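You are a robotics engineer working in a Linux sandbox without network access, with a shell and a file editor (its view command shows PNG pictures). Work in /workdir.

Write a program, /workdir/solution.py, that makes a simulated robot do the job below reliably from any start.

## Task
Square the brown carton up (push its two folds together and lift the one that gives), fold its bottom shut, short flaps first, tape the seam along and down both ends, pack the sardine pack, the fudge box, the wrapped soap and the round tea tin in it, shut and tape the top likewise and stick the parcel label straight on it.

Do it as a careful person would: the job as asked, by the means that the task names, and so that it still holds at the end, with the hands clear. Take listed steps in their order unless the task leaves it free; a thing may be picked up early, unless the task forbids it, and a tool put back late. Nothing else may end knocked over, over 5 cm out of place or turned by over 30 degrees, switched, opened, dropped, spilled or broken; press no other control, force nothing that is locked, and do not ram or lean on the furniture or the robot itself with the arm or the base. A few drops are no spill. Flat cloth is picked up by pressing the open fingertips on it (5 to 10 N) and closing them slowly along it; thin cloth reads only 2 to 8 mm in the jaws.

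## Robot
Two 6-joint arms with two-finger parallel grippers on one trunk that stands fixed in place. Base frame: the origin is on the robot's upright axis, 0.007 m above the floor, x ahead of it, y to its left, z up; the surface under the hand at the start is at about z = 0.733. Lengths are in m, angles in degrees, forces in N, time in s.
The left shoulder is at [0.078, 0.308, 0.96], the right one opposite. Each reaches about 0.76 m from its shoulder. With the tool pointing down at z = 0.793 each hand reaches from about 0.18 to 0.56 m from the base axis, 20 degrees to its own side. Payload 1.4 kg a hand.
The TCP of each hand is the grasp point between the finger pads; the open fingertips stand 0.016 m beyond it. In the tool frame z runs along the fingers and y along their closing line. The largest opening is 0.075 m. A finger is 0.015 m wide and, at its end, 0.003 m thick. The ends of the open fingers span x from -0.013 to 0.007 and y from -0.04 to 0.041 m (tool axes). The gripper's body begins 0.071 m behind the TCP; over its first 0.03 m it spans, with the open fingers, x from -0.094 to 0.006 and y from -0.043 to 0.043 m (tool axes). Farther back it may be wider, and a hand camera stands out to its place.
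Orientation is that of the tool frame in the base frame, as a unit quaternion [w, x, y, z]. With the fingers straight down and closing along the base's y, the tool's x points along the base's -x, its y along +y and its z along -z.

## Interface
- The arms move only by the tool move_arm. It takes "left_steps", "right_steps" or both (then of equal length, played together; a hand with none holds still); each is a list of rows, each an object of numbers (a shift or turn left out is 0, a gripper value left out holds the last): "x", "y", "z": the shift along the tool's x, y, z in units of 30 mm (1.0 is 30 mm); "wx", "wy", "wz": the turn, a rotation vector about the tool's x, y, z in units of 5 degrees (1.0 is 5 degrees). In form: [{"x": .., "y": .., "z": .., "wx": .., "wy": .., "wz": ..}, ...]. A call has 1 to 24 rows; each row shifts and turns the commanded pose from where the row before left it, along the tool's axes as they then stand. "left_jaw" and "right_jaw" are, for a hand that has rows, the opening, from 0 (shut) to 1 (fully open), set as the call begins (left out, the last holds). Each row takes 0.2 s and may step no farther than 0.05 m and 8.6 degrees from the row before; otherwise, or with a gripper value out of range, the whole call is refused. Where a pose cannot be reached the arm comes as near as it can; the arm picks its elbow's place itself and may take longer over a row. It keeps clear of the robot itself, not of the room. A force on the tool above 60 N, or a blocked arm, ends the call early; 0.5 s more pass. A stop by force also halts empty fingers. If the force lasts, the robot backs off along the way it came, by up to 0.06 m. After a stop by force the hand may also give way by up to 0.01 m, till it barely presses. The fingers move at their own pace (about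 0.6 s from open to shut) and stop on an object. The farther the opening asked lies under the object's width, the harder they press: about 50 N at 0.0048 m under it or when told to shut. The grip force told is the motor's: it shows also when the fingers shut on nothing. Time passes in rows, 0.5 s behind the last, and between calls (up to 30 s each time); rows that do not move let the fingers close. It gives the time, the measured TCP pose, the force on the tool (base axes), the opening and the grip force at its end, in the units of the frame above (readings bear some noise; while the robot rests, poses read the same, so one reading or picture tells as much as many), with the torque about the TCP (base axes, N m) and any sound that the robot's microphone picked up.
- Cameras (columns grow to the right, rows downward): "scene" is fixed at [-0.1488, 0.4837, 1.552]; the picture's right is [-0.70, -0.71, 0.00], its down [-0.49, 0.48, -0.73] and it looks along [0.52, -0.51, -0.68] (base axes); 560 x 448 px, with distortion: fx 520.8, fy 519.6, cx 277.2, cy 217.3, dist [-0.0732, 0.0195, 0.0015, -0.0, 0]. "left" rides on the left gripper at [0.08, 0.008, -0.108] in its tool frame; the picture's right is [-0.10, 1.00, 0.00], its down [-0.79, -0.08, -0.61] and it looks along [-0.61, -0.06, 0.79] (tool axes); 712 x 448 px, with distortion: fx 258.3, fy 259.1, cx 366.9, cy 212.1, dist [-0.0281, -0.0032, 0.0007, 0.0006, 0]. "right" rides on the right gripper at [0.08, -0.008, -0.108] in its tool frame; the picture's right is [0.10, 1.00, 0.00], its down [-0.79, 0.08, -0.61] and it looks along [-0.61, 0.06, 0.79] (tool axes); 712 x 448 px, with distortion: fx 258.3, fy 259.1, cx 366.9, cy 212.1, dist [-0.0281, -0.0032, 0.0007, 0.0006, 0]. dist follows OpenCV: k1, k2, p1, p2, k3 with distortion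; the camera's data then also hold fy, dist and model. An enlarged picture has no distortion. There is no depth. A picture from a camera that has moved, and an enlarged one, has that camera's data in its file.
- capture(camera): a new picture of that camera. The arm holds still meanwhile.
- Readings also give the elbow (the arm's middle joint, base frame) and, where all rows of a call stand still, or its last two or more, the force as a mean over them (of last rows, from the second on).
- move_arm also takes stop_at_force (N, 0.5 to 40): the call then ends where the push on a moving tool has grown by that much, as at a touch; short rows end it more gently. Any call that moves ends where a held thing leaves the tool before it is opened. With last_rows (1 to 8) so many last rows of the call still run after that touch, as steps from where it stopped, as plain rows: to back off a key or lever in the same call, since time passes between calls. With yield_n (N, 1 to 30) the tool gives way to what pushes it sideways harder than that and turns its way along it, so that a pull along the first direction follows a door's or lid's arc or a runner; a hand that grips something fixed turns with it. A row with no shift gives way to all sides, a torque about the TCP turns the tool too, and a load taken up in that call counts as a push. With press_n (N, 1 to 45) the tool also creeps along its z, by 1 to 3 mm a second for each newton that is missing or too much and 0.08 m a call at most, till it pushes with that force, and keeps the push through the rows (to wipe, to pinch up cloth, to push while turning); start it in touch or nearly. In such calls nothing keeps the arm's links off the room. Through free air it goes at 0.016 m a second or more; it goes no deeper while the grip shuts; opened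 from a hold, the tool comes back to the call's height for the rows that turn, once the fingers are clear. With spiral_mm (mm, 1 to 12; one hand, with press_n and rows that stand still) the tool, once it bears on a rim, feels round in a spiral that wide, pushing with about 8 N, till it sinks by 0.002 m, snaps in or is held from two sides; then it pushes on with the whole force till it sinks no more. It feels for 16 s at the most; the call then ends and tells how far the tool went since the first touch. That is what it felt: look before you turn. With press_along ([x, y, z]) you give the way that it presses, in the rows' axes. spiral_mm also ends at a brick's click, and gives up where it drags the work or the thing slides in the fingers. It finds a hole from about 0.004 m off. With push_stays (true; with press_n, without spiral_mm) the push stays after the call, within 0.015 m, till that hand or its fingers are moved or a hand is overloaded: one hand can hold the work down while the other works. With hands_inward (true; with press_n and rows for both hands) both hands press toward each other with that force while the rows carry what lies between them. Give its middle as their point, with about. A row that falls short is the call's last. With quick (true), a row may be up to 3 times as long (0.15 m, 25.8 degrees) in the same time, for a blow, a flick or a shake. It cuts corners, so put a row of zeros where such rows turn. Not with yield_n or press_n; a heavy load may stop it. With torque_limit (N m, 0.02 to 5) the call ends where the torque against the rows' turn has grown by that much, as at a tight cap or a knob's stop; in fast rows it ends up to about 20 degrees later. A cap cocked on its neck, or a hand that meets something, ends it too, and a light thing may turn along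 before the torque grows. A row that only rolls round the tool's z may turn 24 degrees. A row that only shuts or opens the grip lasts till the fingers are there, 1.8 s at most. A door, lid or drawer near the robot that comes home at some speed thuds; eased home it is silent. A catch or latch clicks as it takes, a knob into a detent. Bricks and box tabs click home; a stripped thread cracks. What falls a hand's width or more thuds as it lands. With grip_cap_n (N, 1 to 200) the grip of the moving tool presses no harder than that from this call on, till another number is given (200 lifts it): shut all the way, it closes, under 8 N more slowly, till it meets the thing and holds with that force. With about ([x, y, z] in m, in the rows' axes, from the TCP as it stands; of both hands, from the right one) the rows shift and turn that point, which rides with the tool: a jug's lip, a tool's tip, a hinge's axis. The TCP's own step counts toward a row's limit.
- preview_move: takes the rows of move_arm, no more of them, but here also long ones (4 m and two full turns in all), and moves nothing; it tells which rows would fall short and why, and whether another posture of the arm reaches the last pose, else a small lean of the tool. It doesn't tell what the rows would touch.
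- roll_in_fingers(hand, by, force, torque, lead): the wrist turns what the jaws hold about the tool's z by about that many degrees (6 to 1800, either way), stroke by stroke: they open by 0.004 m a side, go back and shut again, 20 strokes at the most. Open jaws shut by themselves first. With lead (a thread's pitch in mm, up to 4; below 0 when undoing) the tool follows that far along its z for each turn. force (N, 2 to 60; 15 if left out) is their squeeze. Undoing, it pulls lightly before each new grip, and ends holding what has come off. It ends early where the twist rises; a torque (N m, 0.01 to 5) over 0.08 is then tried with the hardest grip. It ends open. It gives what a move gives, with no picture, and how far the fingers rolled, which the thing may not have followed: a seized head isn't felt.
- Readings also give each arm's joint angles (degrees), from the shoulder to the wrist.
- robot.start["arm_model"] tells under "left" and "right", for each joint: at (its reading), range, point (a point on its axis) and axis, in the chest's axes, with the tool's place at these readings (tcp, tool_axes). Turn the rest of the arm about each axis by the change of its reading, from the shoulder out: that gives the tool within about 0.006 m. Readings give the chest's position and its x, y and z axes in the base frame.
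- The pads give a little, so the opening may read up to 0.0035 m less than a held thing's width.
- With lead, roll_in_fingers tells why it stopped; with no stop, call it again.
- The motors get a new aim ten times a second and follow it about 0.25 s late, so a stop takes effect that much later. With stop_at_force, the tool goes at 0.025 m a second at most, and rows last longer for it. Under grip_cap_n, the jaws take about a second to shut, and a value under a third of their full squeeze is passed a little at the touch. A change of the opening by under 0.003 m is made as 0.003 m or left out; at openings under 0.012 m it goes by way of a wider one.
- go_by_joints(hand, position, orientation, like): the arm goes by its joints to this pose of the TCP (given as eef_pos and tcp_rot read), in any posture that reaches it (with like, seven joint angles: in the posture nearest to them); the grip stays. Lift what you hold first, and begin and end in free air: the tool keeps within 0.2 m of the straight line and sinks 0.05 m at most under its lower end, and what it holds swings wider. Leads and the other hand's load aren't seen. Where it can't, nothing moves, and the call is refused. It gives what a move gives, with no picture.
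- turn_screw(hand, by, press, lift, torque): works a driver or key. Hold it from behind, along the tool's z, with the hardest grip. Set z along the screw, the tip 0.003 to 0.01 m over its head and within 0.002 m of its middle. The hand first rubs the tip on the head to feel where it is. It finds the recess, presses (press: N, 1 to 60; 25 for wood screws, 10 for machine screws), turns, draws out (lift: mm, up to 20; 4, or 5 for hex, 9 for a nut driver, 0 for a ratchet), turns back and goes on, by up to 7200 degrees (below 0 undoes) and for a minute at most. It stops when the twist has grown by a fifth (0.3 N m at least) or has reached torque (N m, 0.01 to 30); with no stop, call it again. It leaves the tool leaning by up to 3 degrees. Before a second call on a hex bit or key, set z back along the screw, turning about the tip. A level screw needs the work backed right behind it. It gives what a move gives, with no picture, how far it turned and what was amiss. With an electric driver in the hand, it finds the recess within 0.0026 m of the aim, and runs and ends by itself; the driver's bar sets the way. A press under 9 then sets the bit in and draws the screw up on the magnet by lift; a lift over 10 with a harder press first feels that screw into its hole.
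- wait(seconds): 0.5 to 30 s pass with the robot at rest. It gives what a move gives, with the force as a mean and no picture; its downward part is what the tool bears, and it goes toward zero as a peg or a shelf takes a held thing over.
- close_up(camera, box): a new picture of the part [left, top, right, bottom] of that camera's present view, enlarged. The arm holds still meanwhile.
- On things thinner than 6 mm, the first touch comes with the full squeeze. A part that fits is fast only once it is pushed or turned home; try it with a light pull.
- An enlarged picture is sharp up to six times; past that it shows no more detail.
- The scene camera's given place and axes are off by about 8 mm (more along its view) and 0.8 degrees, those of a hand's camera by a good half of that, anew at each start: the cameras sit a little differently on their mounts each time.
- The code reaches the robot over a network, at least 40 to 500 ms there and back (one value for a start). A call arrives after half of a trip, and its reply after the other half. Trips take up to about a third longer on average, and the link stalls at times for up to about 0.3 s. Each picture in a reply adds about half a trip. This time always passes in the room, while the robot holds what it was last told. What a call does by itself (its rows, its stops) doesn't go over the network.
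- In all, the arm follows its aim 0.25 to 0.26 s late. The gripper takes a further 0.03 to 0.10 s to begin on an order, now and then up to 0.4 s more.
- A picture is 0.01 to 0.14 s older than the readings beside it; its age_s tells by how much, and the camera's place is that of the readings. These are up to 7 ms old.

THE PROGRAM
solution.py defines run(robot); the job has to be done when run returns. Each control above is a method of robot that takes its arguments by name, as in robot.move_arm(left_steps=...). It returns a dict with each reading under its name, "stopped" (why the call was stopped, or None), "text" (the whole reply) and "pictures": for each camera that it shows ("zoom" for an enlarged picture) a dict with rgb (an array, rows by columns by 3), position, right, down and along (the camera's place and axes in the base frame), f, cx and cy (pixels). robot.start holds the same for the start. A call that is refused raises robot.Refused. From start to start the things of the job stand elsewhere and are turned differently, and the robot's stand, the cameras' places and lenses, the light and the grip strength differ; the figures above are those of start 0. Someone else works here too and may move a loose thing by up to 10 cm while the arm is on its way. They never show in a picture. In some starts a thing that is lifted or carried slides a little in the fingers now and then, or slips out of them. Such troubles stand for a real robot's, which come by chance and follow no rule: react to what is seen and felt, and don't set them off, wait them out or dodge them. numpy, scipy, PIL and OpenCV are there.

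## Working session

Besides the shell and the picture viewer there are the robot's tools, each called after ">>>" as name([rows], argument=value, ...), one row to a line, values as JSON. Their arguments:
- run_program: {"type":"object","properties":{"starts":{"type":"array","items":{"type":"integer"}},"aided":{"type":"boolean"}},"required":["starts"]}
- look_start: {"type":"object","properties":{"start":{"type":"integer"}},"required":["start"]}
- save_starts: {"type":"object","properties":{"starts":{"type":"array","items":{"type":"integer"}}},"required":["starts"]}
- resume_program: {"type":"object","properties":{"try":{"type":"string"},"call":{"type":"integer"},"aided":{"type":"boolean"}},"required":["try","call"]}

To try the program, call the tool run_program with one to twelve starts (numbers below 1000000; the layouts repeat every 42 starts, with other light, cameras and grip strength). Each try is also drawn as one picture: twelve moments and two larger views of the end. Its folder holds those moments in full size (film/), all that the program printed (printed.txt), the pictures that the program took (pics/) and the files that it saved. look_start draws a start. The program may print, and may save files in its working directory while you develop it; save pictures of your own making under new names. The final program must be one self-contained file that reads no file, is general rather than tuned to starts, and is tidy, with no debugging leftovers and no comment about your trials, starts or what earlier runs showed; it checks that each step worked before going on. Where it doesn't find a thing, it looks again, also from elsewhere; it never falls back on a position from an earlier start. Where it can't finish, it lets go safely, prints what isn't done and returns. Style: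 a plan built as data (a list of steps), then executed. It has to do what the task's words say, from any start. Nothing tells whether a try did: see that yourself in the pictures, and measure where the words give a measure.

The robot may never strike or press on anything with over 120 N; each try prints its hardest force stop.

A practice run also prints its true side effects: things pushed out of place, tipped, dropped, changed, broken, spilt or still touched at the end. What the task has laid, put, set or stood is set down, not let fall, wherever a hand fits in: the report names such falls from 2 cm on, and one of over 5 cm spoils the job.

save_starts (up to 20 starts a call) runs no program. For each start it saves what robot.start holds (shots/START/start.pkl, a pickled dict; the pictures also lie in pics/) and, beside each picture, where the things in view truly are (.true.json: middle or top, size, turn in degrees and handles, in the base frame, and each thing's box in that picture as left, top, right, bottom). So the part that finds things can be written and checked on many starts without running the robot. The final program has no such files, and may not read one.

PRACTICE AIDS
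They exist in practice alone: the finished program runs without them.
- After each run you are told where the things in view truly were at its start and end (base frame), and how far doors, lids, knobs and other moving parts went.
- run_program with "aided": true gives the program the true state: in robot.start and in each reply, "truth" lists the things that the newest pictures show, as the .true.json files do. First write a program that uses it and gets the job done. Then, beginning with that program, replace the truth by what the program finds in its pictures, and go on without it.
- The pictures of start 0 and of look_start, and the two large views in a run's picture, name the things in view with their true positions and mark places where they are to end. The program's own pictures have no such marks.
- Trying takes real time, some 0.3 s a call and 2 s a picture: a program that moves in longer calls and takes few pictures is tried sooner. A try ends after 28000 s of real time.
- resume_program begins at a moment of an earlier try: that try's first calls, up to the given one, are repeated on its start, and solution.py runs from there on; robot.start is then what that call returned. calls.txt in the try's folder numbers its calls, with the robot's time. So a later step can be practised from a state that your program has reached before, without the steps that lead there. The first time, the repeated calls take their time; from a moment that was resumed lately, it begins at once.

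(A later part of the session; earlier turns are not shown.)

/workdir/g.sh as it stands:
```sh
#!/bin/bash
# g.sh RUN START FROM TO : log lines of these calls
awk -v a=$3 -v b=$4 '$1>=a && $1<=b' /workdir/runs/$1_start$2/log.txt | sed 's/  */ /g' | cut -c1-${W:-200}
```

```bash
cd /workdir; cat p/former.py
```

```text
from mover import *

# ---------------------------------------------------------------- forming the carton

# The corners of the shut fingers' tip, and the ways in which the fingers' edges run from them.
TIP_CORNERS, FINGER_EDGES = grid((0.0075, -0.0075), (-0.003, 0.003), [0]), grid((0, -1), (-0.29, 0.29), [-1])
PINCH, LOOSE, ASTRIDE, CARTON_WEIGHT = 0.05, 0.018, 0.046, 1.4

# The corner's angle in the flat carton, when the newly opened one is let go, and from where it springs back to square.
FLAT, SPRUNG, OVERBENT = 2, 60, 135.5

# Where both arms reach all round the flat carton, and how far from there they still do: x, y and the heading of its length.
OPENING_SPOT, OPENING_SLACK = np.array([0.43, -0.24, 80]), np.array([0.07, 0.12, 16])

# The flat carton's half sizes, and its middle in its level frame.
SLAB, SLAB_MIDDLE = np.array([0.206, 0.1355, 0.004]), pose(-0.085 * X)

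# The same for the standing carton, whose best heading depends on the work.
WORK_SPOT, FOLDING, TAPING = np.array([0.41, -0.2]), 116, 128


def sheared(carton, corner, share=0.5):
    """The carton with another corner angle; it stays in place this share of the way from its front wall to its back wall."""
    other = bent(carton, {"corner": corner})
    shift = carton_plates(carton)["back"].pose[:3, 3] - carton_plates(other)["back"].pose[:3, 3]
    return other._replace(pose=pose(share * shift) @ other.pose)


def tipped(carton):
    """The lying carton, with its bottom end raised."""
    edge = apply(carton.pose, [0, -(WIDTH + CARD) / 2, HEIGHT / 2 + FLAP])
    return carton._replace(pose=pose(edge, rot(carton.pose[:3, 0], 25)) @ pose(-edge) @ carton.pose)


def astride(corner):
    """The opening of jaws astride a fold with this angle."""
    return ASTRIDE * np.interp(corner, (55, 90, 105), (0.62, 1, 1.2))


def overhung(slabs):
    """What it costs that the flat carton, with its middle at these poses, would catch under the robot's trunk as it opens."""
    rim = grid(np.linspace(-1, 1, 21), (-1, 1), [0], [0]) * [*SLAB, 0]
    near = distance(carry(slabs, rim) * [1, 1, 0] + TRUNK[0].pose[:3, 3], TRUNK[0]).min(-1)
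    return np.maximum(0, 0.03 - near) / 0.008


def slant(turns, outward):
    """By how many degrees the shut fingers' foremost edge leans outward from upright."""
    edges = turns @ FINGER_EDGES.T
    return np.degrees(np.arctan2(outward @ edges, Z @ edges)).min(-1)


def tip_on(point, turns, *normals):
    """Tool poses whose shut fingertips touch, at the point, the faces with these normals."""
    return tip_at(point + sum((np.abs(n @ turns) @ [0.008, 0.003, 0])[..., None] * n for n in normals), turns)


class Former(Mover):
    """Opens the flat carton, stands it up and squares it."""

    def fold_push(self, side, carton, angles, other=None, but=()):
        """The way of a hand's shut tips at its fold, from above the table through these corner angles.

        Only a push on the very crease opens the carton, so the tips are so turned that, stood on the table, their foremost corner is level with it."""
        G = ground(carton.pose, self.table)
        out = SIGN[side] * G[:3, 0]
        creases = [[-0.12, 0, CARD] - rot(Y, a) @ X * (0.17 if a < 80 else 0.145) if side == "right" else [0.12, 0, CARD] for a in (FLAT, *angles)]
        skew, tilt, roll = grid(range(-70, 71, 10), range(20, 57, 4), range(0, 360, 15)).T
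        turns = rot(Z, heading(-out) + skew) @ rot(Y, 180 - tilt) @ rot(Z, roll)
        ends = TIP_CORNERS @ np.swapaxes(turns, 1, 2)
        behind, heights = (v - v.min(1, keepdims=True) for v in (ends @ out, ends[..., 2]))
        miss = np.where(behind < 0.001, np.abs(heights - creases[0][2]), 0).max(1)
        prefer = (miss / 0.001) ** 2 + (skew / 60) ** 2 + ((tilt - 38) / 20) ** 2 + np.maximum(0, 1 - slant(turns, out) / 8) ** 2
        n, along = grid(np.flatnonzero(prefer < 2.5), (0, -0.018, 0.018, -0.033, 0.033)).T
        turns, ends, behind, prefer = (v[n.astype(int)] for v in (turns, ends, behind, prefer))
        poses = [tip_at(apply(G, crease + along[:, None] * Y) - ends[np.arange(len(n)), behind.argmin(1)], turns) for crease in creases[1:]]
        poses = [pose(0.02 * out + 0.04 * Z) @ poses[0], pose(0.008 * out) @ poses[0]] + poses
        stages = [Stage(P, 0, self.solids("carton", *but), moved(pose(-0.012 * out), shape("carton", bent(carton, {"corner": a}))), other=other)
                  for P, a in zip(poses, [angles[0], angles[0], *angles])]
        Q = self.arms[side].inverse(poses[2])[0]
        stages.append(Stage(pose(0.02 * Z) @ self.arms[side].forward(Q + self.give(side, Q, -30 * out)), 0, ()))
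        return self.choose(side, stages, prefer + (along / 0.04) ** 2)

    def fold_pushes(self, carton, angles, but=()):
        left = self.fold_push("left", carton, angles, None, but)
        return [left, self.fold_push("right", carton, angles, self.arms["left"].inverse(left.poses[2])[0], but)]

    def straddle(self, carton, angles, other=None, but=()):
        """The way of the right hand onto the raised fold and through these corner angles, with a fingertip on each wall beside it."""
        G, stages = ground(carton.pose, self.table), []
        apart = ANY_TURN[:, :, 1] * np.sign(ANY_TURN[:, 2, 1:2])
        inward, up = (ASTRIDE * apart @ G[:3, ::2]).T
        upper = np.outer(inward, X) + 0.008 * np.abs(ANY_TURN[:, :, 0] @ G[:3, :3]) * [-1, 0, 1]
        for a in angles:
            plates = carton_plates(bent(carton, {"corner": a}))
            top = apply(inv(G), corners([plates["back"]]))
            poses = tip_at(apply(G, [top[:, 0].min(), 0, top[:, 2].max()] + upper) - astride(a) / 2 * apart, ANY_TURN)
            stages.append(Stage(poses, astride(a), self.solids("carton", *but), moved(G @ pose([0.008, 0, -0.004]) @ inv(G), plates.values()), other=other))
        stages.insert(0, stages[0]._replace(poses=pose(0.025 * Z - 0.035 * G[:3, 0]) @ stages[0].poses, opening=ASTRIDE))
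        return self.choose("right", stages, (np.maximum(0, 0.032 - upper[:, 0]) / 0.008) ** 2 + (np.maximum(0, 0.028 - up) / 0.008) ** 2)

    def feel_table(self, choices):
        """Ease the tips onto the table under their second poses. Gives their poses, raised or lowered so that those just touch it."""
        goals = {c.side: tip_on(np.r_[apply(c.poses[1], TIP)[:2], self.table], c.poses[1][:3, :3], Z) for c in choices}
        self.creep({side: pose(0.012 * Z) @ goal for side, goal in goals.items()}, tries=1, speed=0.07)
        self.move(goals, GENTLY, push={side: -4 * Z for side in goals})
        log("   table felt", [(mm(self.lag(side)), self.effort(side).round()) for side in goals])  #D
        if min(self.lag(side)[2] for side in goals) < -0.009:
            raise Failed("a fingertip met something above the table")
        return {c.side: pose((self.point(c.side)[2] + 0.001 - apply(c.poses[1], TIP)[2]) * Z) @ c.poses for c in choices}

    def opening_cost(self, carton):
        """How hard the flat carton is to open and take where it lies, were the goods out of the way."""
        left, right = self.fold_pushes(carton, (FLAT, 25, 60, 88), GOODS)
        holding = self.straddle(carton, (25, 60, 100), but=GOODS)
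        standing = self.stand_plan(bent(carton, {"corner": 94}), self.arms["right"].inverse(holding.poses[-1])[0], but=GOODS, most=10)[1]
        return max(overhung(ground(carton.pose, 0) @ SLAB_MIDDLE), *(choice.cost for choice in (left, right, holding, standing)))

    def opening_spot(self, carton):
        """Where to open the flat carton: about the usual spot, unless other things leave no room there."""
        spots = OPENING_SPOT + grid(np.arange(-0.15, 0.1, 0.01), np.arange(-0.28, 0.15, 0.02), range(-32, 25, 4))
        places, unusual = pose(spots * [1, 1, 0] + self.table * Z, rot(Z, spots[:, 2])), np.linalg.norm((spots - OPENING_SPOT) / OPENING_SLACK, axis=1)
        cramped = self.crowding(places, [Solid(pose(0.01 * Z), SLAB)], self.solids("carton", *GOODS), 0.008, 0.06) + overhung(places)
        if cramped[unusual < 1.3].min() < 2:
            return OPENING_SPOT
        within = inv(ground(carton.pose, self.table) @ SLAB_MIDDLE) @ carton.pose
        return cheapest_of(0.5 * cramped + unusual, lambda n: (self.opening_cost(carton._replace(pose=places[n] @ within)), spots[n]), 50)[1]

    def nudge_plan(self, carton, spot, trouble, blocked):
        """The push on an edge that brings the flat carton nearest to a spot where it is easily opened, if any does; but not along the blocked ways."""
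        G = ground(carton.pose, self.table) @ SLAB_MIDDLE
        edge, along, aside, length = grid((0, 90, 180, 270), np.linspace(-0.88, 0.88, 7), (-11, 0, 11), (0.03, 0.06, 0.095)).T
        normals = rot(Z, edge) @ X
        points, ways = (normals + along[:, None] * np.cross(Z, normals)) * SLAB * [1, 1, 0], -rot(Z, edge + aside) @ X
        lever = np.cross(points, ways)[:, 2]
        twist = np.c_[ways, np.outer(lever / 0.12 ** 2, Z)] * (length / (1 + (lever / 0.12) ** 2))[:, None]
        places = [G @ nudge(share * twist) for share in (0, 0.25, 0.5, 0.75, 1)]
        fixed, hands = self.solids("carton", *GOODS), [Solid(pose([0.245 * s, 0, 0.045]), (0.03, 0.02, 0.02)) for s in (1, -1)]

        def badness(P):
            yaw = np.degrees(np.arctan2(P[:, 1, 0], P[:, 0, 0]))
            return (((np.c_[P[:, :2, 3], yaw] - spot) / OPENING_SLACK) ** 2).sum(1) + self.crowding(P, hands, fixed, 0.03, 9) / 5 + overhung(P)

        def squeeze(P):
            return self.crowding(P, [Solid(pose(0.01 * Z), SLAB)], self.solids("carton"), 0.015, 0.06)

        loss = badness(places[-1]) - badness(G[None]) + np.maximum(0, np.max([squeeze(P) for P in places[2::2]], 0) - 0.7 * squeeze(G[None])) + 3 * length
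        loss += sum(99 * (ways @ G[:3, :3].T @ way > 0.7) for way in blocked)

        def plan(n):
            out, choices = G[:3, :3] @ normals[n], []
            poses = [tip_on(apply(P[n], points[n] + 0.002 * Z), ANY_TURN, out, Z) for P in places]
            poses = [pose(0.014 * out + 0.045 * Z) @ poses[0], pose(0.012 * out) @ poses[0]] + poses
            for side in SIDES:
                J = self.arms[side].jacobian(self.arms[side].inverse(poses[4])[0], TIP)
                sinking = (J[:, 2] * (-out @ J) / STIFFNESS).sum(1) / (J[:, 2] ** 2 / STIFFNESS).sum(1)
                prefer = np.maximum(0, sinking) ** 2 + np.minimum(0, slant(ANY_TURN, out) / 25) ** 2 + 2 + 2 * ANY_TURN[:, 2, 2]
                choices.append(self.choose(side, [Stage(P, 0, self.solids("carton")) for P in poses], prefer))
            choice = cheapest(choices)
            after = carton._replace(pose=places[-1][n] @ inv(G) @ carton.pose)
            return (choice.cost + min(self.opening_cost(after), 6)) / 3 if choice.cost < FAIR else 99, (choice, out, after)

        cost, made = cheapest_of(loss, plan, 60)
        log("   nudge", badness(G[None]), cost, made[0].side, made[0].cost, mm(made[2].pose[:2, 3]), heading(made[2].pose[:3, 0]))  #D
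        return made if cost < min(trouble, 6) / 3 + 0.5 * (trouble > FAIR) else None

    def lay_handy(self, attempt):
        """Push the flat carton by its edges to where both hands can get at it, and move the goods that are in the way."""
        if not lying(self.carton):
            return
        standing = resting(bent(self.carton, {"corner": 90})._replace(pose=self.carton.pose @ turn(X, 90)), self.table)
        places, cost = self.work_spots([standing], but=GOODS)
        work = Solid(places[cost.argmin()] @ standing.pose, (LENGTH / 2 + 0.065, WIDTH / 2 + 0.04, 0.3))
        unhandy = angle(self.carton, "corner") < 14 and self.opening_cost(self.carton) > 2.5
        blocked, spot = [], self.opening_spot(self.carton) if unhandy else OPENING_SPOT
        wanted = Solid(pose(spot * [1, 1, 0] + self.table * Z, rot(Z, spot[2])), SLAB + [0, 0.02, 0.3])
        self.make_room(work, Solid(ground(self.carton.pose, self.table) @ SLAB_MIDDLE, (0.3, 0.1, 0.3)), *[wanted] * int(unhandy))
        log("   opening spot", spot, unhandy)  #D
        for pushes in range(9 * unhandy):
            trouble = self.opening_cost(self.watch())
            log("   opening cost", trouble)  #D
            plan = pushes < 8 and trouble > 1.7 + 0.15 * pushes and self.nudge_plan(self.carton, spot, trouble, blocked)
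            if not plan:
                break
            choice, out, after = plan
            self.make_way(choice)
            self.come_to([choice])
            way = pose(0.001 * Z) @ self.feel_table([choice])[choice.side]
            self.move({choice.side: pose(0.008 * Z) @ way[1]}, 0.05)
            for goal in way[1:]:
                self.creep({choice.side: goal}, 0.002, 2, 5, {choice.side: [out, np.cross(Z, out)]}, speed=0.05)
                log("     push", mm(self.point(choice.side)[2] - self.table), mm(self.lag(choice.side)), self.effort(choice.side).round())  #D
                if np.linalg.norm(self.effort(choice.side)) > 9 or np.linalg.norm(self.lag(choice.side)) > 0.023:
                    blocked.append(-out)
                    break
            else:
                blocked = []
            self.move({choice.side: pose(0.01 * out + 0.05 * Z) @ self.hand(choice.side)})
            self.things["carton"] = after
            self.step_back(choice.side)
        G, hand = ground(self.carton.pose, self.table), np.vstack(hand_parts(0))
        low = carry(inv(G) @ self.fold_push("left", self.carton, (FLAT, 88), but=GOODS).poses[1], hand)
        low = low[low[:, 2] - hand[:, 3] < 0.06]
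        if self.fold_push("left", self.carton, (FLAT, 88)).cost > 2:
            self.make_room(Solid(G @ pose((low.min(0) + low.max(0)) / 2), np.ptp(low, axis=0) / 2 + [0.04, 0.04, 0.3]), work)

    def push_folds(self, goals, span, force, corner, speed=0.07, rest=0, **options):
        """Move the hands on, while the right one pushes along its wall and the left one holds against that."""
        along = force * (math.cos(math.radians(corner)) * span - math.sin(math.radians(corner)) * Z)
        self.move(goals, speed, rest, push={"left": -max(along @ span, 0) * span - min(2, 0.4 * force) * Z, "right": along}, **options)
        self.things["carton"] = bent(self.carton, {"corner": corner})

    def leave_fold(self, span):
        """Draw the left tip out from under its fold."""
        self.move({"left": pose([0.012 * span + 0.001 * Z, 0.028 * span + 0.006 * Z, 0.028 * span + 0.05 * Z]) @ self.hand("left")}, 0.05)

    def seat_tips(self, choices):
        """Stand the right tip on the table, and push the carton up to it with the left one. Gives the hands' ways from there, and the way between them."""
        ways = self.feel_table(choices)
        span = unit((self.point("left") - self.point("right")) * [1, 1, 0])
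        ways["right"] = pose((self.point("right") - apply(ways["right"][2], TIP)) * [1, 1, 0]) @ ways["right"]
        self.move({"right": ways["right"][2]}, GENTLY, 2, push={"right": -3 * Z})
        stop = ((apply(ways["right"][2], TIP) - apply(choices[1].poses[2], TIP)) @ span - 0.006) * span
        self.move({"left": pose(0.012 * Z) @ ways["left"][1]}, 0.06)
        self.creep({"left": pose(0.0015 * Z) @ ways["left"][1]}, 0.0015, speed=0.04)
        self.creep({"left": pose(stop + 0.001 * Z) @ ways["left"][2]}, 0.002, 3, 3, {"left": np.cross(Z, span)}, speed=GENTLY)
        ways["left"] = pose((self.point("left") - apply(ways["left"][2], TIP)) * [1, 1, 0]) @ ways["left"]
        self.move({"left": ways["left"][2]}, GENTLY, 2, push={"left": -3 * Z - 2 * span})
        return ways, span

    def break_open(self, carton, attempt):
        """Push the carton's folds together, lift the right one till the creases yield, and let it sink back as far as it will."""
        angles = (FLAT, 12, 25, 40, 60, 75, 88, 100)
        choices = self.fold_pushes(carton, angles)
        log("   folds", why(*choices))  #D
        self.come_to(choices, most=2 * FAIR)
        self.check_still(carton, 0.006)
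        ways, span = self.seat_tips(choices)

        def goals(n):
            return {side: way[n] for side, way in ways.items()}

        most = 17 + 3 * (attempt % 4)
        forces = np.interp(angles, (FLAT, 12, 25, 40, 75, 90), (0.7 * most, most, 0.5 * most + 8, 0.5 * most + 3.5, 5, 1.5))
        self.push_folds(goals(2), span, 0.3 * most, 20, GENTLY, 3)
        for n, force in enumerate(forces, 2):
            corner = angles[n - 2]
            self.push_folds(goals(n), span, force, max(0.82 * corner, corner - 5), 0.07 if n > 2 else GENTLY, 3 * (n == 2))
            apart = np.linalg.norm(self.point("left") - self.point("right")) + 0.0007 * np.linalg.norm(self.effort("right")) - 0.008
            peek("truth", (n, force, mm(apart), [(mm(apply(inv(ground(carton.pose, self.table)), self.point(k))), self.effort(k).round()) for k in SIDES]))  #D
            if apart > 0.406 if corner > 35 else apart < abs(0.24 + 0.17 * np.exp(1j * math.radians(corner))) - 0.014:
                break
        else:
            self.wait(8)
        self.push_folds(goals(n), span, 1.5, corner, rest=2)
        away = pose([0.03 * Z - 0.02 * span, 0.09 * Z - 0.03 * span]) @ ways["right"][2]
        self.move({"right": np.r_[pose(-0.02 * Z) @ ways["right"][n:3:-1], away]}, 0.07)
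        self.leave_fold(span)
        self.step_back("right")
        if angle(self.watch(*[bent(carton, {"corner": a}) for a in (25, 42, 4)]), "corner") < 14:
            raise Failed("the carton did not open")

    def raise_walls(self, carton):
        """Lift the fold that has given till the walls stand upright, if the hands can get at it. The right hand stays on it, and holds the carton down."""
        corner = angle(carton, "corner")
        angles = [corner] + [a for a in (40, 58, 75, 90) if a > corner + 5] + [103, 95]
        left = self.fold_push("left", carton, (corner, 95))
        right = self.straddle(carton, angles, self.arms["left"].inverse(left.poses[2])[0])
        log("   astride", why(left, right))  #D
        if max(left.cost, right.cost) > 2 * FAIR:
            return False
        self.come_to([left, right], (0, ASTRIDE))
        self.check_still(carton, 0.008)
        span, anchor = ground(carton.pose, 0)[:3, 0], pose(0.001 * Z) @ self.feel_table([left])["left"][2]
        self.creep({"left": anchor, "right": right.poses[1]}, 0.004, 2, 3, {"left": [X, Y]}, speed=0.04)
        for corner, goal in zip(angles, right.poses[1:]):
            self.push_folds({"left": anchor, "right": goal}, span, 2.5 + 1.5 * (corner == 95), min(corner, 85), jaws={"right": astride(corner)})
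            self.shoot("scene") if corner > 70 else None  #D
            peek("truth", (corner, [(mm(self.lag(k)), self.effort(k).round()) for k in SIDES])) if corner > 70 else None  #D
            if corner > 100:
                self.wait(5)
        self.leave_fold(span)
        self.step_back("left")
        if not 70 < angle(self.watch(*[bent(self.carton, {"corner": a}) for a in (94, 60, 30)], free=["left"]), "corner") < 115:
            raise Failed("the walls did not stay upright")
        return True

    def pinch_for(self, side, hinge, cartons, others=(), alone=False, slip_out=False):
        """The best way for a hand to pinch a flap and take the carton through these states.

        Alone, it must hold the carton over its middle, or that swings down. It may leave by slipping out backwards, with the jaws just loose."""
        lean, flip, off, skew = grid(range(-70, 71, 10), (0, 180), np.linspace(-1, 1, 7), (0, -12, -24) if alone else [0]).T
        plates = [carton_plates(carton) for carton in cartons]
        flaps = [P.pop(hinge) for P in plates]
        at, turns = np.outer(off * (flaps[0].half[0] - (0.02 if slip_out else 0.035)), X) + (FLAP / 2 - 0.018) * Z, rot(Y, 180 + lean) @ rot(Z, flip)
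        entry, held, out = pose(at, rot(X, skew) @ turns), pose(at, turns), pose(0.055 * Z - 0.015 * turns[:, :, 2])
        solids, rests = self.solids("carton"), [list(P.values()) for P in plates]
        stages = [Stage(flaps[0].pose @ out @ entry, PINCH, solids + rests[0] + flaps[:1]), Stage(flaps[0].pose @ entry, PINCH, solids, rests[0])]
        stages += [Stage(flap.pose @ held, CARD, solids, rest) for flap, rest in zip(flaps[1:], rests[1:])]
        leaving = (held @ pose(-0.075 * Z), LOOSE) if slip_out else (out @ held, PINCH)
        stages.append(Stage(flaps[-1].pose @ leaving[0], leaving[1], solids + rests[-1] + flaps[-1:] * slip_out))
        stages[:len(others)] = [stage._replace(other=q) for stage, q in zip(stages, others)]
        lever = at[:, 0] - apply(inv(flaps[-1].pose), sheared(cartons[-1], 90).pose[:3, 3])[0]
        return self.choose(side, stages, 0.5 * off ** 2 + (lean / 80) ** 2 + (skew / 30) ** 2 + alone * (lever / 0.07) ** 4)

    def work_spots(self, cartons, yaw=FOLDING, step=0.02, yaws=None, but=()):
        """Moves for the standing carton in these states, and what each costs for lack of room and of reach. The first leaves it in place."""
        B = sheared(cartons[0], 90).pose
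        steps = np.r_[[[*(B[:2, 3] - WORK_SPOT), heading(B[:3, 0])]], grid(*[np.arange(-4, 5) * step] * 2, yaws or yaw + np.arange(-3, 4) * 200 * step)]
        places = pose(np.c_[WORK_SPOT + steps[:, :2], np.zeros(len(steps))], rot(Z, wrap(steps[:, 2] - steps[0, 2], 180))) @ pose(-B[:3, 3] * [1, 1, 0])
        unhandy = ((steps[:, :2] / 0.045) ** 2).sum(1) + np.minimum((wrap(steps[:, 2] - yaw, 180) / 6) ** 2, 4)
        return places, np.max([self.crowding(places, shape("carton", c), self.solids("carton", *but), 0.045, 0.03) for c in cartons], 0) + unhandy * min(1, 0.02 / step) ** 2

    def pinch(self, carton, choices):
        self.come_to(choices, (PINCH, PINCH))
        self.check_still(carton)
        self.creep({c.side: c.poses[1] for c in choices}, 0.004, 2, 5)
        for c in choices:
            if not 0.0012 < self.grip(c.side, 0) < 0.0065:
                raise Failed("the jaws missed the flap")

    def take_through(self, cartons, choices, numbers):
        """Take the pinched carton through those of its states."""
        for n in numbers:
            self.things["carton"], landing = cartons[n], n == len(cartons) - 1
            for c in choices:
                middle = apply(inv(c.poses[n + 1]), sheared(cartons[n], 90).pose[:3, 3]) if len(choices) == 1 else TIP
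                self.load[c.side] = Load(weight=0 if landing else CARTON_WEIGHT / len(choices), middle=middle)
            self.move({c.side: c.poses[n + 1] for c in choices}, 0.035 if landing else 0.1)
            self.shoot("scene")  #D
            peek("truth", (mm(cartons[n].pose[:3, 3] - self.table * Z), cartons[n].form[0], [(mm(self.opening(c.side)), mm(self.lag(c.side))) for c in choices]))  #D
            if min(self.opening(c.side) for c in choices) < 0.001:
                raise Failed("the flap slipped out of the jaws")

    def let_go(self, choices):
        for c in choices:
            self.grip(c.side, PINCH)
        self.move({c.side: c.poses[-1] for c in choices})
        self.step_back(*[c.side for c in choices])

    def stand_plan(self, carton, holder=None, attempt=0, but=(), most=60):
        """How a hand can take the open carton by a bottom flap and stand it where there is room: its states, and the hand's way.

        If the right arm holds it at first, with the joints given, that falls to the left hand."""
        corner = angle(carton, "corner")
        first, slack = (tipped(carton), min(corner, SPRUNG)) if lying(carton) else (resting(carton, self.table + 0.03), corner)
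        standing = resting(carton._replace(pose=carton.pose @ turn(X, 90 * lying(carton))), self.table)
        places, cost = self.work_spots([sheared(standing, slack, 1)], FOLDING, 0.04, range(58, 150, 15), but)
        sides, others = (SIDES, ()) if holder is None else (["left"], [holder] * 2)

        def plan(n):
            way = [resting(carton._replace(pose=P), self.table + 0.05) for P in blend(first.pose, places[n] @ standing.pose, np.array([0.3, 0.65, 1]))]
            way = [sheared(c, slack + share * (corner - slack), 1) for c, share in zip([first, *way], (0.45, 0.3, 0.15, 0))]
            cartons = [carton, *way, resting(way[-1], self.table)]
            choice = cheapest(self.pinch_for(side, (wall, "bottom"), cartons, others, True) for side in sides for wall in LONG[:2 - lying(carton)])
            return choice.cost + sum(self.crowding(pose()[None], shape("carton", c), self.solids("carton", *but), 0.02, 1)[0] for c in way[1:3]), (cartons, choice)

        return cheapest_of(cost + np.random.default_rng(attempt).uniform(0, 0.7, len(cost)), plan, most)[1]

    def stand(self, carton, attempt, held=False):
        """Stand the carton on its top flaps where there is room. If it is held, the right hand lets go once the left one has it."""
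        cartons, choice = self.stand_plan(carton, self.joints("right") if held else None, attempt)
        log("   stand", why(choice), mm(cartons[-1].pose[:2, 3]), heading(cartons[-1].pose[:3, 0]))  #D
        if held:
            self.pinch(carton, [choice])
            self.ease("right")
            self.move({"right": pose(0.04 * Z - 0.04 * carton.pose[:3, 0]) @ self.hand("right")}, jaws={"right": ASTRIDE + 0.012})
        self.make_way(choice, [solid for c in cartons for solid in shape("carton", c)])
        if not held:
            self.pinch(carton, [choice])
        self.take_through(cartons, [choice], range(1, 6))
        self.let_go([choice])
        return self.watch(*[sheared(self.carton, angle(self.carton, "corner") + more, 1) for more in (0, -10, 25)])

    def open_up(self, attempt):
        """Open the flat carton, and stand it up."""
        if lying(self.watch()):
            if angle(self.carton, "corner") < 14:
                self.break_open(self.carton, attempt)
            held = self.raise_walls(self.carton)
            self.stand(self.carton, attempt, held)

    def shear_to(self, corner, carton, holds):
        """Work the hands, which hold walls of the carton in this state, till it shows that corner. Gives the corner that it shows."""
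        aim, planned = angle(carton, "corner"), carton_plates(carton)
        for left in range(4)[::-1]:
            seen = angle(self.watch(carton, free=()), "corner")
            if abs(seen - corner) < 1 or not left:
                return seen
            aim += np.clip(corner - seen, -6, 6)
            wanted = carton_plates(sheared(carton, aim))
            self.move({side: wanted[wall].pose @ inv(planned[wall].pose) @ hand for side, wall, hand in holds}, GENTLY)

    def square_plan(self, carton, attempt):
        """How both hands can lean the walls over and set the carton down square where there is room: its states, the walls that they hold, and their ways."""
        states = [sheared(carton, a) for a in (90, OVERBENT + 2, 92)]
        places, cost = self.work_spots(states[:2])

        def plan(n):
            cartons = [carton, carton] + [c._replace(pose=places[n] @ c.pose) for c in states + states[:1]]
            cartons[1:-1], found = [resting(c, self.table + 0.015) for c in cartons[1:-1]], []
            for first in LONG:
                left = self.pinch_for("left", (first, "bottom"), cartons)
                for second in sorted(set(WALLS) - {first}) if left.cost < DOABLE else ["left"]:
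                    right = self.pinch_for("right", (second, "bottom"), cartons, self.arms["left"].inverse(left.poses)[0])
                    found.append((left.cost + right.cost + 1.5 * (second in SHORT), (cartons, (first, second), [left, right])))
            return cheapest(found)

        return cheapest_of(cost + np.random.default_rng(attempt).uniform(0, 0.5, len(cost)), plan, 4)[1]

    def square(self, attempt):
        """With a flap in each hand, lean the walls the other way till the creases yield, and set the carton down square."""
        carton = self.watch()
        cost = self.work_spots([carton])[1]
        if abs(angle(carton, "corner") - 90) < 2 and cost[0] < cost.min() + 2:
            return
        cartons, walls, choices = self.square_plan(carton, attempt)
        if max(c.cost for c in choices) > 2 * FAIR:
            carton = self.stand(carton, attempt)
            cartons, walls, choices = self.square_plan(carton, attempt)
        log("   true", walls, why(*choices), mm(cartons[-1].pose[:2, 3]), heading(cartons[-1].pose[:3, 0]))  #D
        self.pinch(carton, choices)
        self.take_through(cartons, choices, (1, 2, 3))
        self.shear_to(OVERBENT, cartons[3], [(c.side, wall, c.poses[4]) for c, wall in zip(choices, walls)])
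        self.wait(30)
        self.take_through(cartons, choices, (4, 5))
        self.shear_to(92, cartons[5], [(c.side, wall, c.poses[6]) for c, wall in zip(choices, walls)])
        self.let_go(choices)
        if abs(angle(self.watch(), "corner") - 90.5) > 3 + 0.7 * attempt:
            raise Failed("the carton did not stay square")
```

```bash
cd /workdir; W=230 ./g.sh 129 47 225 445
```

```text
225 seen carton 0.85/0.85 242 [457 -226 90] yaw 80 roll 90 pitch 0 c 96 top [0 1 -1 2] bot [0 1 3 0] ERR [3 3 1] 0 [1 0 0 -0 1 1 0 2 -1]
232 ([518 -180 142] 76.2 ((3 [-2 1 -6]))) TRUE [519 -174 145] yaw 79 roll 116 pitch 0 c 73 top [0 0 -0 0] bot [-1 0 1 1]
234 ([500 -169 215] 70.8 ((3 [-1 0 -3]))) TRUE [496 -167 212] yaw 90 roll 135 pitch -4 c 70 top [0 0 -0 0] bot [-1 -0 1 1]
236 ([472 -162 216] 65.4 ((3 [-0 -1 -4]))) TRUE [468 -166 213] yaw 105 roll 157 pitch -5 c 67 top [0 0 -0 0] bot [-1 -1 1 1]
238 ([440 -157 186] 60 ((3 [-0 -2 1]))) TRUE [438 -172 180] yaw 118 roll 178 pitch 0 c 66 top [0 0 -0 0] bot [-1 -2 1 1]
240 ([440 -157 136] 60 ((3 [-1 -1 -6]))) TRUE [439 -163 137] yaw 119 roll -180 pitch 0 c 62 top [0 0 -0 0] bot [-1 -0 1 1]
246 seen carton 0.81/0.81 598 [443 -164 136] yaw 118 roll -180 pitch 0 c 62 top [0 1 1 1] bot [-2 -2 1 2] ERR [4 -1 -1] -0.2 [1 0 0 1 1 -1 -2 -0 1]
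246 STEP 4 open_up | sim 456 wall 904 cpu 106
249 seen tea tin 0.56/0.71 55 [579 -35 21] 61 ERR [3 -0 0] -0 [-0.08]
252 seen carton 0.82/0.82 596 [443 -164 136] yaw 118 roll -180 pitch 0 c 62 top [0 1 1 2] bot [-2 -2 1 2] ERR [4 -1 -1] -0.2 [1 0 0 2 2 -1 -2 -0 1]
252 true (back front) ((left 2.8 margin 14 lack [0 0.3 0.3 0.4 0.7 0.4 0.4 0] q [-40 44 -38 15 -21 5]) (right 2.76 margin 3 lack [0.4 0.4 0.4 0.3 0 0.2 0.3 0.2] q [30 10 -1 85 -40 -88])) [450 -220] 116
258 seen carton 0.82/0.82 391 [441 -164 137] yaw 118 roll -180 pitch 0 c 62 top [-0 0 1 1] bot [-4 -0 3 3] ERR [2 -2 -1] -0.5 [0 -0 -0 1 1 -2 0 2 2]
264 ([443 -164 151] 62.3 ((3 [0 2 1]) (3 [-9 -7 -13]))) TRUE [439 -166 140] yaw 117 roll 178 pitch 0 c 64 top [0 1 -0 -2] bot [-6 -3 0 18]
266 ([450 -220 151] 90 ((3 [-3 1 3]) (3 [-9 -22 -14]))) TRUE [440 -201 140] yaw 117 roll 180 pitch 1 c 84 top [0 1 -0 -2] bot [-2 -2 0 14]
268 ([502 -264 151] 138 ((3 [-5 -3 4]) (3 [-6 -23 -13]))) TRUE [482 -245 139] yaw 118 roll -179 pitch 2 c 129 top [0 -2 -0 -2] bot [-2 0 -8 16]
271 seen carton 0.67/0.67 226 [487 -244 148] yaw 117 roll -178 pitch 1 c 129 top [-2 -1 1 2] bot [-1 -3 -6 8] ERR [5 1 9] -1.1 [1 -2 1 2 3 1 -3 2 -8]
275 seen carton 0.70/0.70 217 [494 -248 148] yaw 117 roll -179 pitch 0 c 135 top [-2 -2 1 2] bot [0 -4 -7 9] ERR [4 2 10] -0.7 [1 -2 2 1 3 2 -5 2 -7]
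278 ([451 -223 151] 92 ((3 [-1 5 -8]) (2 [-13 12 -30]))) TRUE [468 -254 152] yaw 113 roll 176 pitch -4 c 102 top [0 -1 -0 -2] bot [-1 -4 -1 13]
280 ([450 -220 137] 90 ((3 [1 5 -12]) (2 [-18 11 -39]))) TRUE [466 -255 147] yaw 113 roll 179 pitch -5 c 101 top [0 -1 -0 -2] bot [-1 -1 -1 17]
283 seen carton 0.73/0.73 242 [467 -255 137] yaw 112 roll 179 pitch -2 c 102 top [3 0 -1 3] bot [-3 0 2 3] ERR [2 0 -10] -0.5 [1 3 1 -1 5 -2 1 4 -15]
287 seen carton 0.79/0.79 225 [458 -256 141] yaw 111 roll 178 pitch -3 c 97 top [3 1 -2 4] bot [-5 -1 2 26] ERR [6 3 -5] -0.3 [1 3 2 -2 6 -4 1 4 -2]
291 seen carton 0.78/0.78 230 [453 -255 143] yaw 111 roll 177 pitch -4 c 92 top [4 1 -3 4] bot [-6 -3 3 47] ERR [5 2 -7] -0.5 [1 4 2 -2 6 -4 1 4 12]
299 seen carton 0.82/0.82 515 [480 -267 138] yaw 108 roll -180 pitch -1 c 94 top [2 2 -2 4] bot [2 -3 -3 20] ERR [3 -2 0] -0.2 [1 1 1 -2 0 3 -1 -2 1]
299 FAILED square the carton did not stay square (square:430)
302 at failure TRUE [478 -266 137] yaw 108 roll 180 pitch 0 c 93 top [1 1 -0 3] bot [-1 -1 -1 19]
316 seen carton 0.82/0.82 519 [480 -268 137] yaw 108 roll -179 pitch 0 c 94 top [1 1 -0 4] bot [-1 -2 -2 21] ERR [2 -2 -1] -0.3 [1 -0 0 -0 1 1 -1 -1 1]
322 seen carton 0.82/0.82 520 [480 -268 136] yaw 108 roll -179 pitch 0 c 94 top [1 1 0 4] bot [-1 -2 -2 21] ERR [2 -3 -1] -0.3 [1 -0 0 0 1 0 -1 -1 1]
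322 STEP 4 open_up | sim 671 wall 1347 cpu 153
328 seen carton 0.82/0.82 519 [480 -268 136] yaw 107 roll -179 pitch 0 c 94 top [1 1 0 4] bot [-1 -2 -2 21] ERR [2 -3 -1] -0.4 [1 -0 0 1 1 0 -1 -0 1]
328 stand ((left 3.59 margin 15 lack [0 0.6 0.8 0.8 0.8 0.8 0.8 0] q [-50 45 -38 14 -24 -1])) [453 -205] 118
335 seen carton 0.91/0.91 240 [481 -266 136] yaw 108 roll -179 pitch 0 c 94 top [2 1 0 4] bot [-0 -3 -5 19] ERR [3 -0 -2] -0.3 [1 1 0 1 1 1 -1 -4 -0]
340 ([480 -268 167] 93.7 ((2 [-1 0 -1]))) TRUE [465 -268 149] yaw 107 roll -172 pitch 0 c 91 top [1 1 -0 1] bot [-1 -1 -1 12]
342 ([472 -249 187] 93.7 ((2 [-1 2 6]))) TRUE [460 -247 158] yaw 111 roll -171 pitch 1 c 85 top [1 1 -0 1] bot [-1 -1 -1 12]
344 ([462 -227 187] 93.7 ((2 [1 4 7]))) TRUE [448 -228 160] yaw 114 roll -171 pitch 1 c 85 top [1 1 -0 1] bot [-1 -1 -1 12]
346 ([453 -205 187] 93.7 ((2 [3 2 9]))) TRUE [439 -206 162] yaw 118 roll -172 pitch 1 c 85 top [1 1 -0 1] bot [-1 -1 -1 12]
348 ([453 -205 137] 93.7 ((2 [4 4 -10]))) TRUE [437 -210 141] yaw 119 roll -177 pitch 0 c 89 top [1 9 -0 1] bot [-1 -1 -1 20]
354 seen carton 0.80/0.80 484 [422 -214 136] yaw 119 roll -179 pitch 0 c 87 top [1 1 0 4] bot [-0 -3 -4 21] ERR [4 -1 -1] -0.1 [1 -0 0 1 1 1 -2 -3 1]
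354 true (back left) ((l 1.5) (r 2.2)) [430 -220] 116
361 seen carton 0.86/0.86 297 [422 -212 137] yaw 119 roll -180 pitch 0 c 87 top [2 2 0 4] bot [-0 -3 -3 20] ERR [5 1 0] -0.6 [1 1 1 1 1 1 -1 -2 0]
366 ([422 -214 151] 86.7 ((3 [-1 0 1]) (2 [-2 -1 2]))) TRUE [422 -215 150] yaw 119 roll -179 pitch 0 c 87 top [1 2 -0 3] bot [-1 -2 -1 20]
368 ([430 -220 151] 90 ((3 [-0 -1 1]) (2 [2 1 1]))) TRUE [425 -220 150] yaw 116 roll -179 pitch 1 c 91 top [1 2 -0 3] bot [-1 -2 -1 20]
370 ([482 -264 151] 138 ((3 [-7 1 -4]) (2 [-3 1 -1]))) TRUE [482 -263 155] yaw 117 roll -179 pitch 0 c 135 top [1 1 -0 3] bot [-1 -1 -14 22]
373 seen carton 0.80/0.80 243 [486 -260 153] yaw 117 roll -179 pitch 0 c 135 top [1 2 0 4] bot [-1 -8 -12 19] ERR [3 3 -2] -0.5 [0 1 1 0 1 -0 -6 2 -2]
376 ([431 -223 151] 92 ((3 [0 -4 1]) (2 [1 -5 -0]))) TRUE [429 -218 150] yaw 116 roll -179 pitch 1 c 92 top [1 1 -0 3] bot [-1 -2 -2 15]
378 ([430 -220 136] 90 ((3 [2 -2 -4]) (2 [1 -4 -3]))) TRUE [428 -218 139] yaw 115 roll -179 pitch 1 c 92 top [1 2 -0 3] bot [-1 -3 -2 15]
381 seen carton 0.85/0.85 188 [431 -217 139] yaw 114 roll -179 pitch 1 c 92 top [2 3 0 4] bot [1 -1 -2 11] ERR [3 1 -1] -0.7 [1 1 0 1 1 2 2 -1 -3]
390 seen carton 0.82/0.82 524 [427 -219 137] yaw 115 roll -180 pitch 0 c 92 top [1 2 0 4] bot [0 -2 -4 16] ERR [2 -2 -1] -0.4 [1 0 0 1 1 0 -1 -3 1]
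390 STEP 5 square | sim 936 wall 1755 cpu 193
396 seen carton 0.82/0.82 523 [427 -219 136] yaw 115 roll -180 pitch 0 c 92 top [1 2 0 3] bot [1 -2 -4 16] ERR [2 -2 -2] -0.3 [1 0 0 0 1 1 -1 -3 1]
396 crease ((right 3.43 margin 10 lack [0 0 0 0.4 0.8 0 0] q [32 9 -15 76 -1 5]))
403 seen carton 0.84/0.84 502 [430 -218 135] yaw 115 roll -180 pitch 0 c 92 top [1 2 -0 3] bot [0 -2 -4 14] ERR [4 -1 -2] -0.4 [1 0 1 -0 1 1 -1 -3 -0]
407 lag [-19 -19 -60] [-1 -6 -5]
407 FAILED crease_short the right hand was held up (crease_short:155 creep:187 move:182 play:169)
410 at failure TRUE [443 -254 151] yaw 105 roll -178 pitch 10 c 113 top [1 1 -0 16] bot [8 -1 -5 18]
423 seen carton 0.81/0.81 528 [419 -227 136] yaw 116 roll -180 pitch 0 c 101 top [1 2 -1 4] bot [4 -1 -3 21] ERR [4 -1 -1] -0.3 [1 0 1 0 -0 3 -0 -1 1]
429 seen carton 0.81/0.81 530 [419 -226 136] yaw 116 roll -180 pitch 0 c 101 top [1 2 -1 5] bot [5 -1 -3 21] ERR [3 -1 -1] -0.3 [1 0 1 0 0 3 -0 -1 1]
429 crease ((right 4.59 margin 17 lack [0 0 0 0.6 0.9 0.3 0] q [29 -4 2 63 8 -4]))
436 seen carton 0.87/0.87 428 [419 -226 136] yaw 116 roll -180 pitch 0 c 100 top [1 2 -1 5] bot [3 -2 -4 20] ERR [3 -0 -2] -0.1 [0 1 1 0 0 2 -0 -3 0]
440 lag [-21 -20 -57] [-3 -8 -5]
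440 FAILED crease_short the right hand was held up (crease_short:155 creep:187 move:182 play:169)
443 at failure TRUE [436 -256 145] yaw 109 roll -174 pitch 10 c 122 top [1 0 -1 5] bot [16 -7 -14 29]
```

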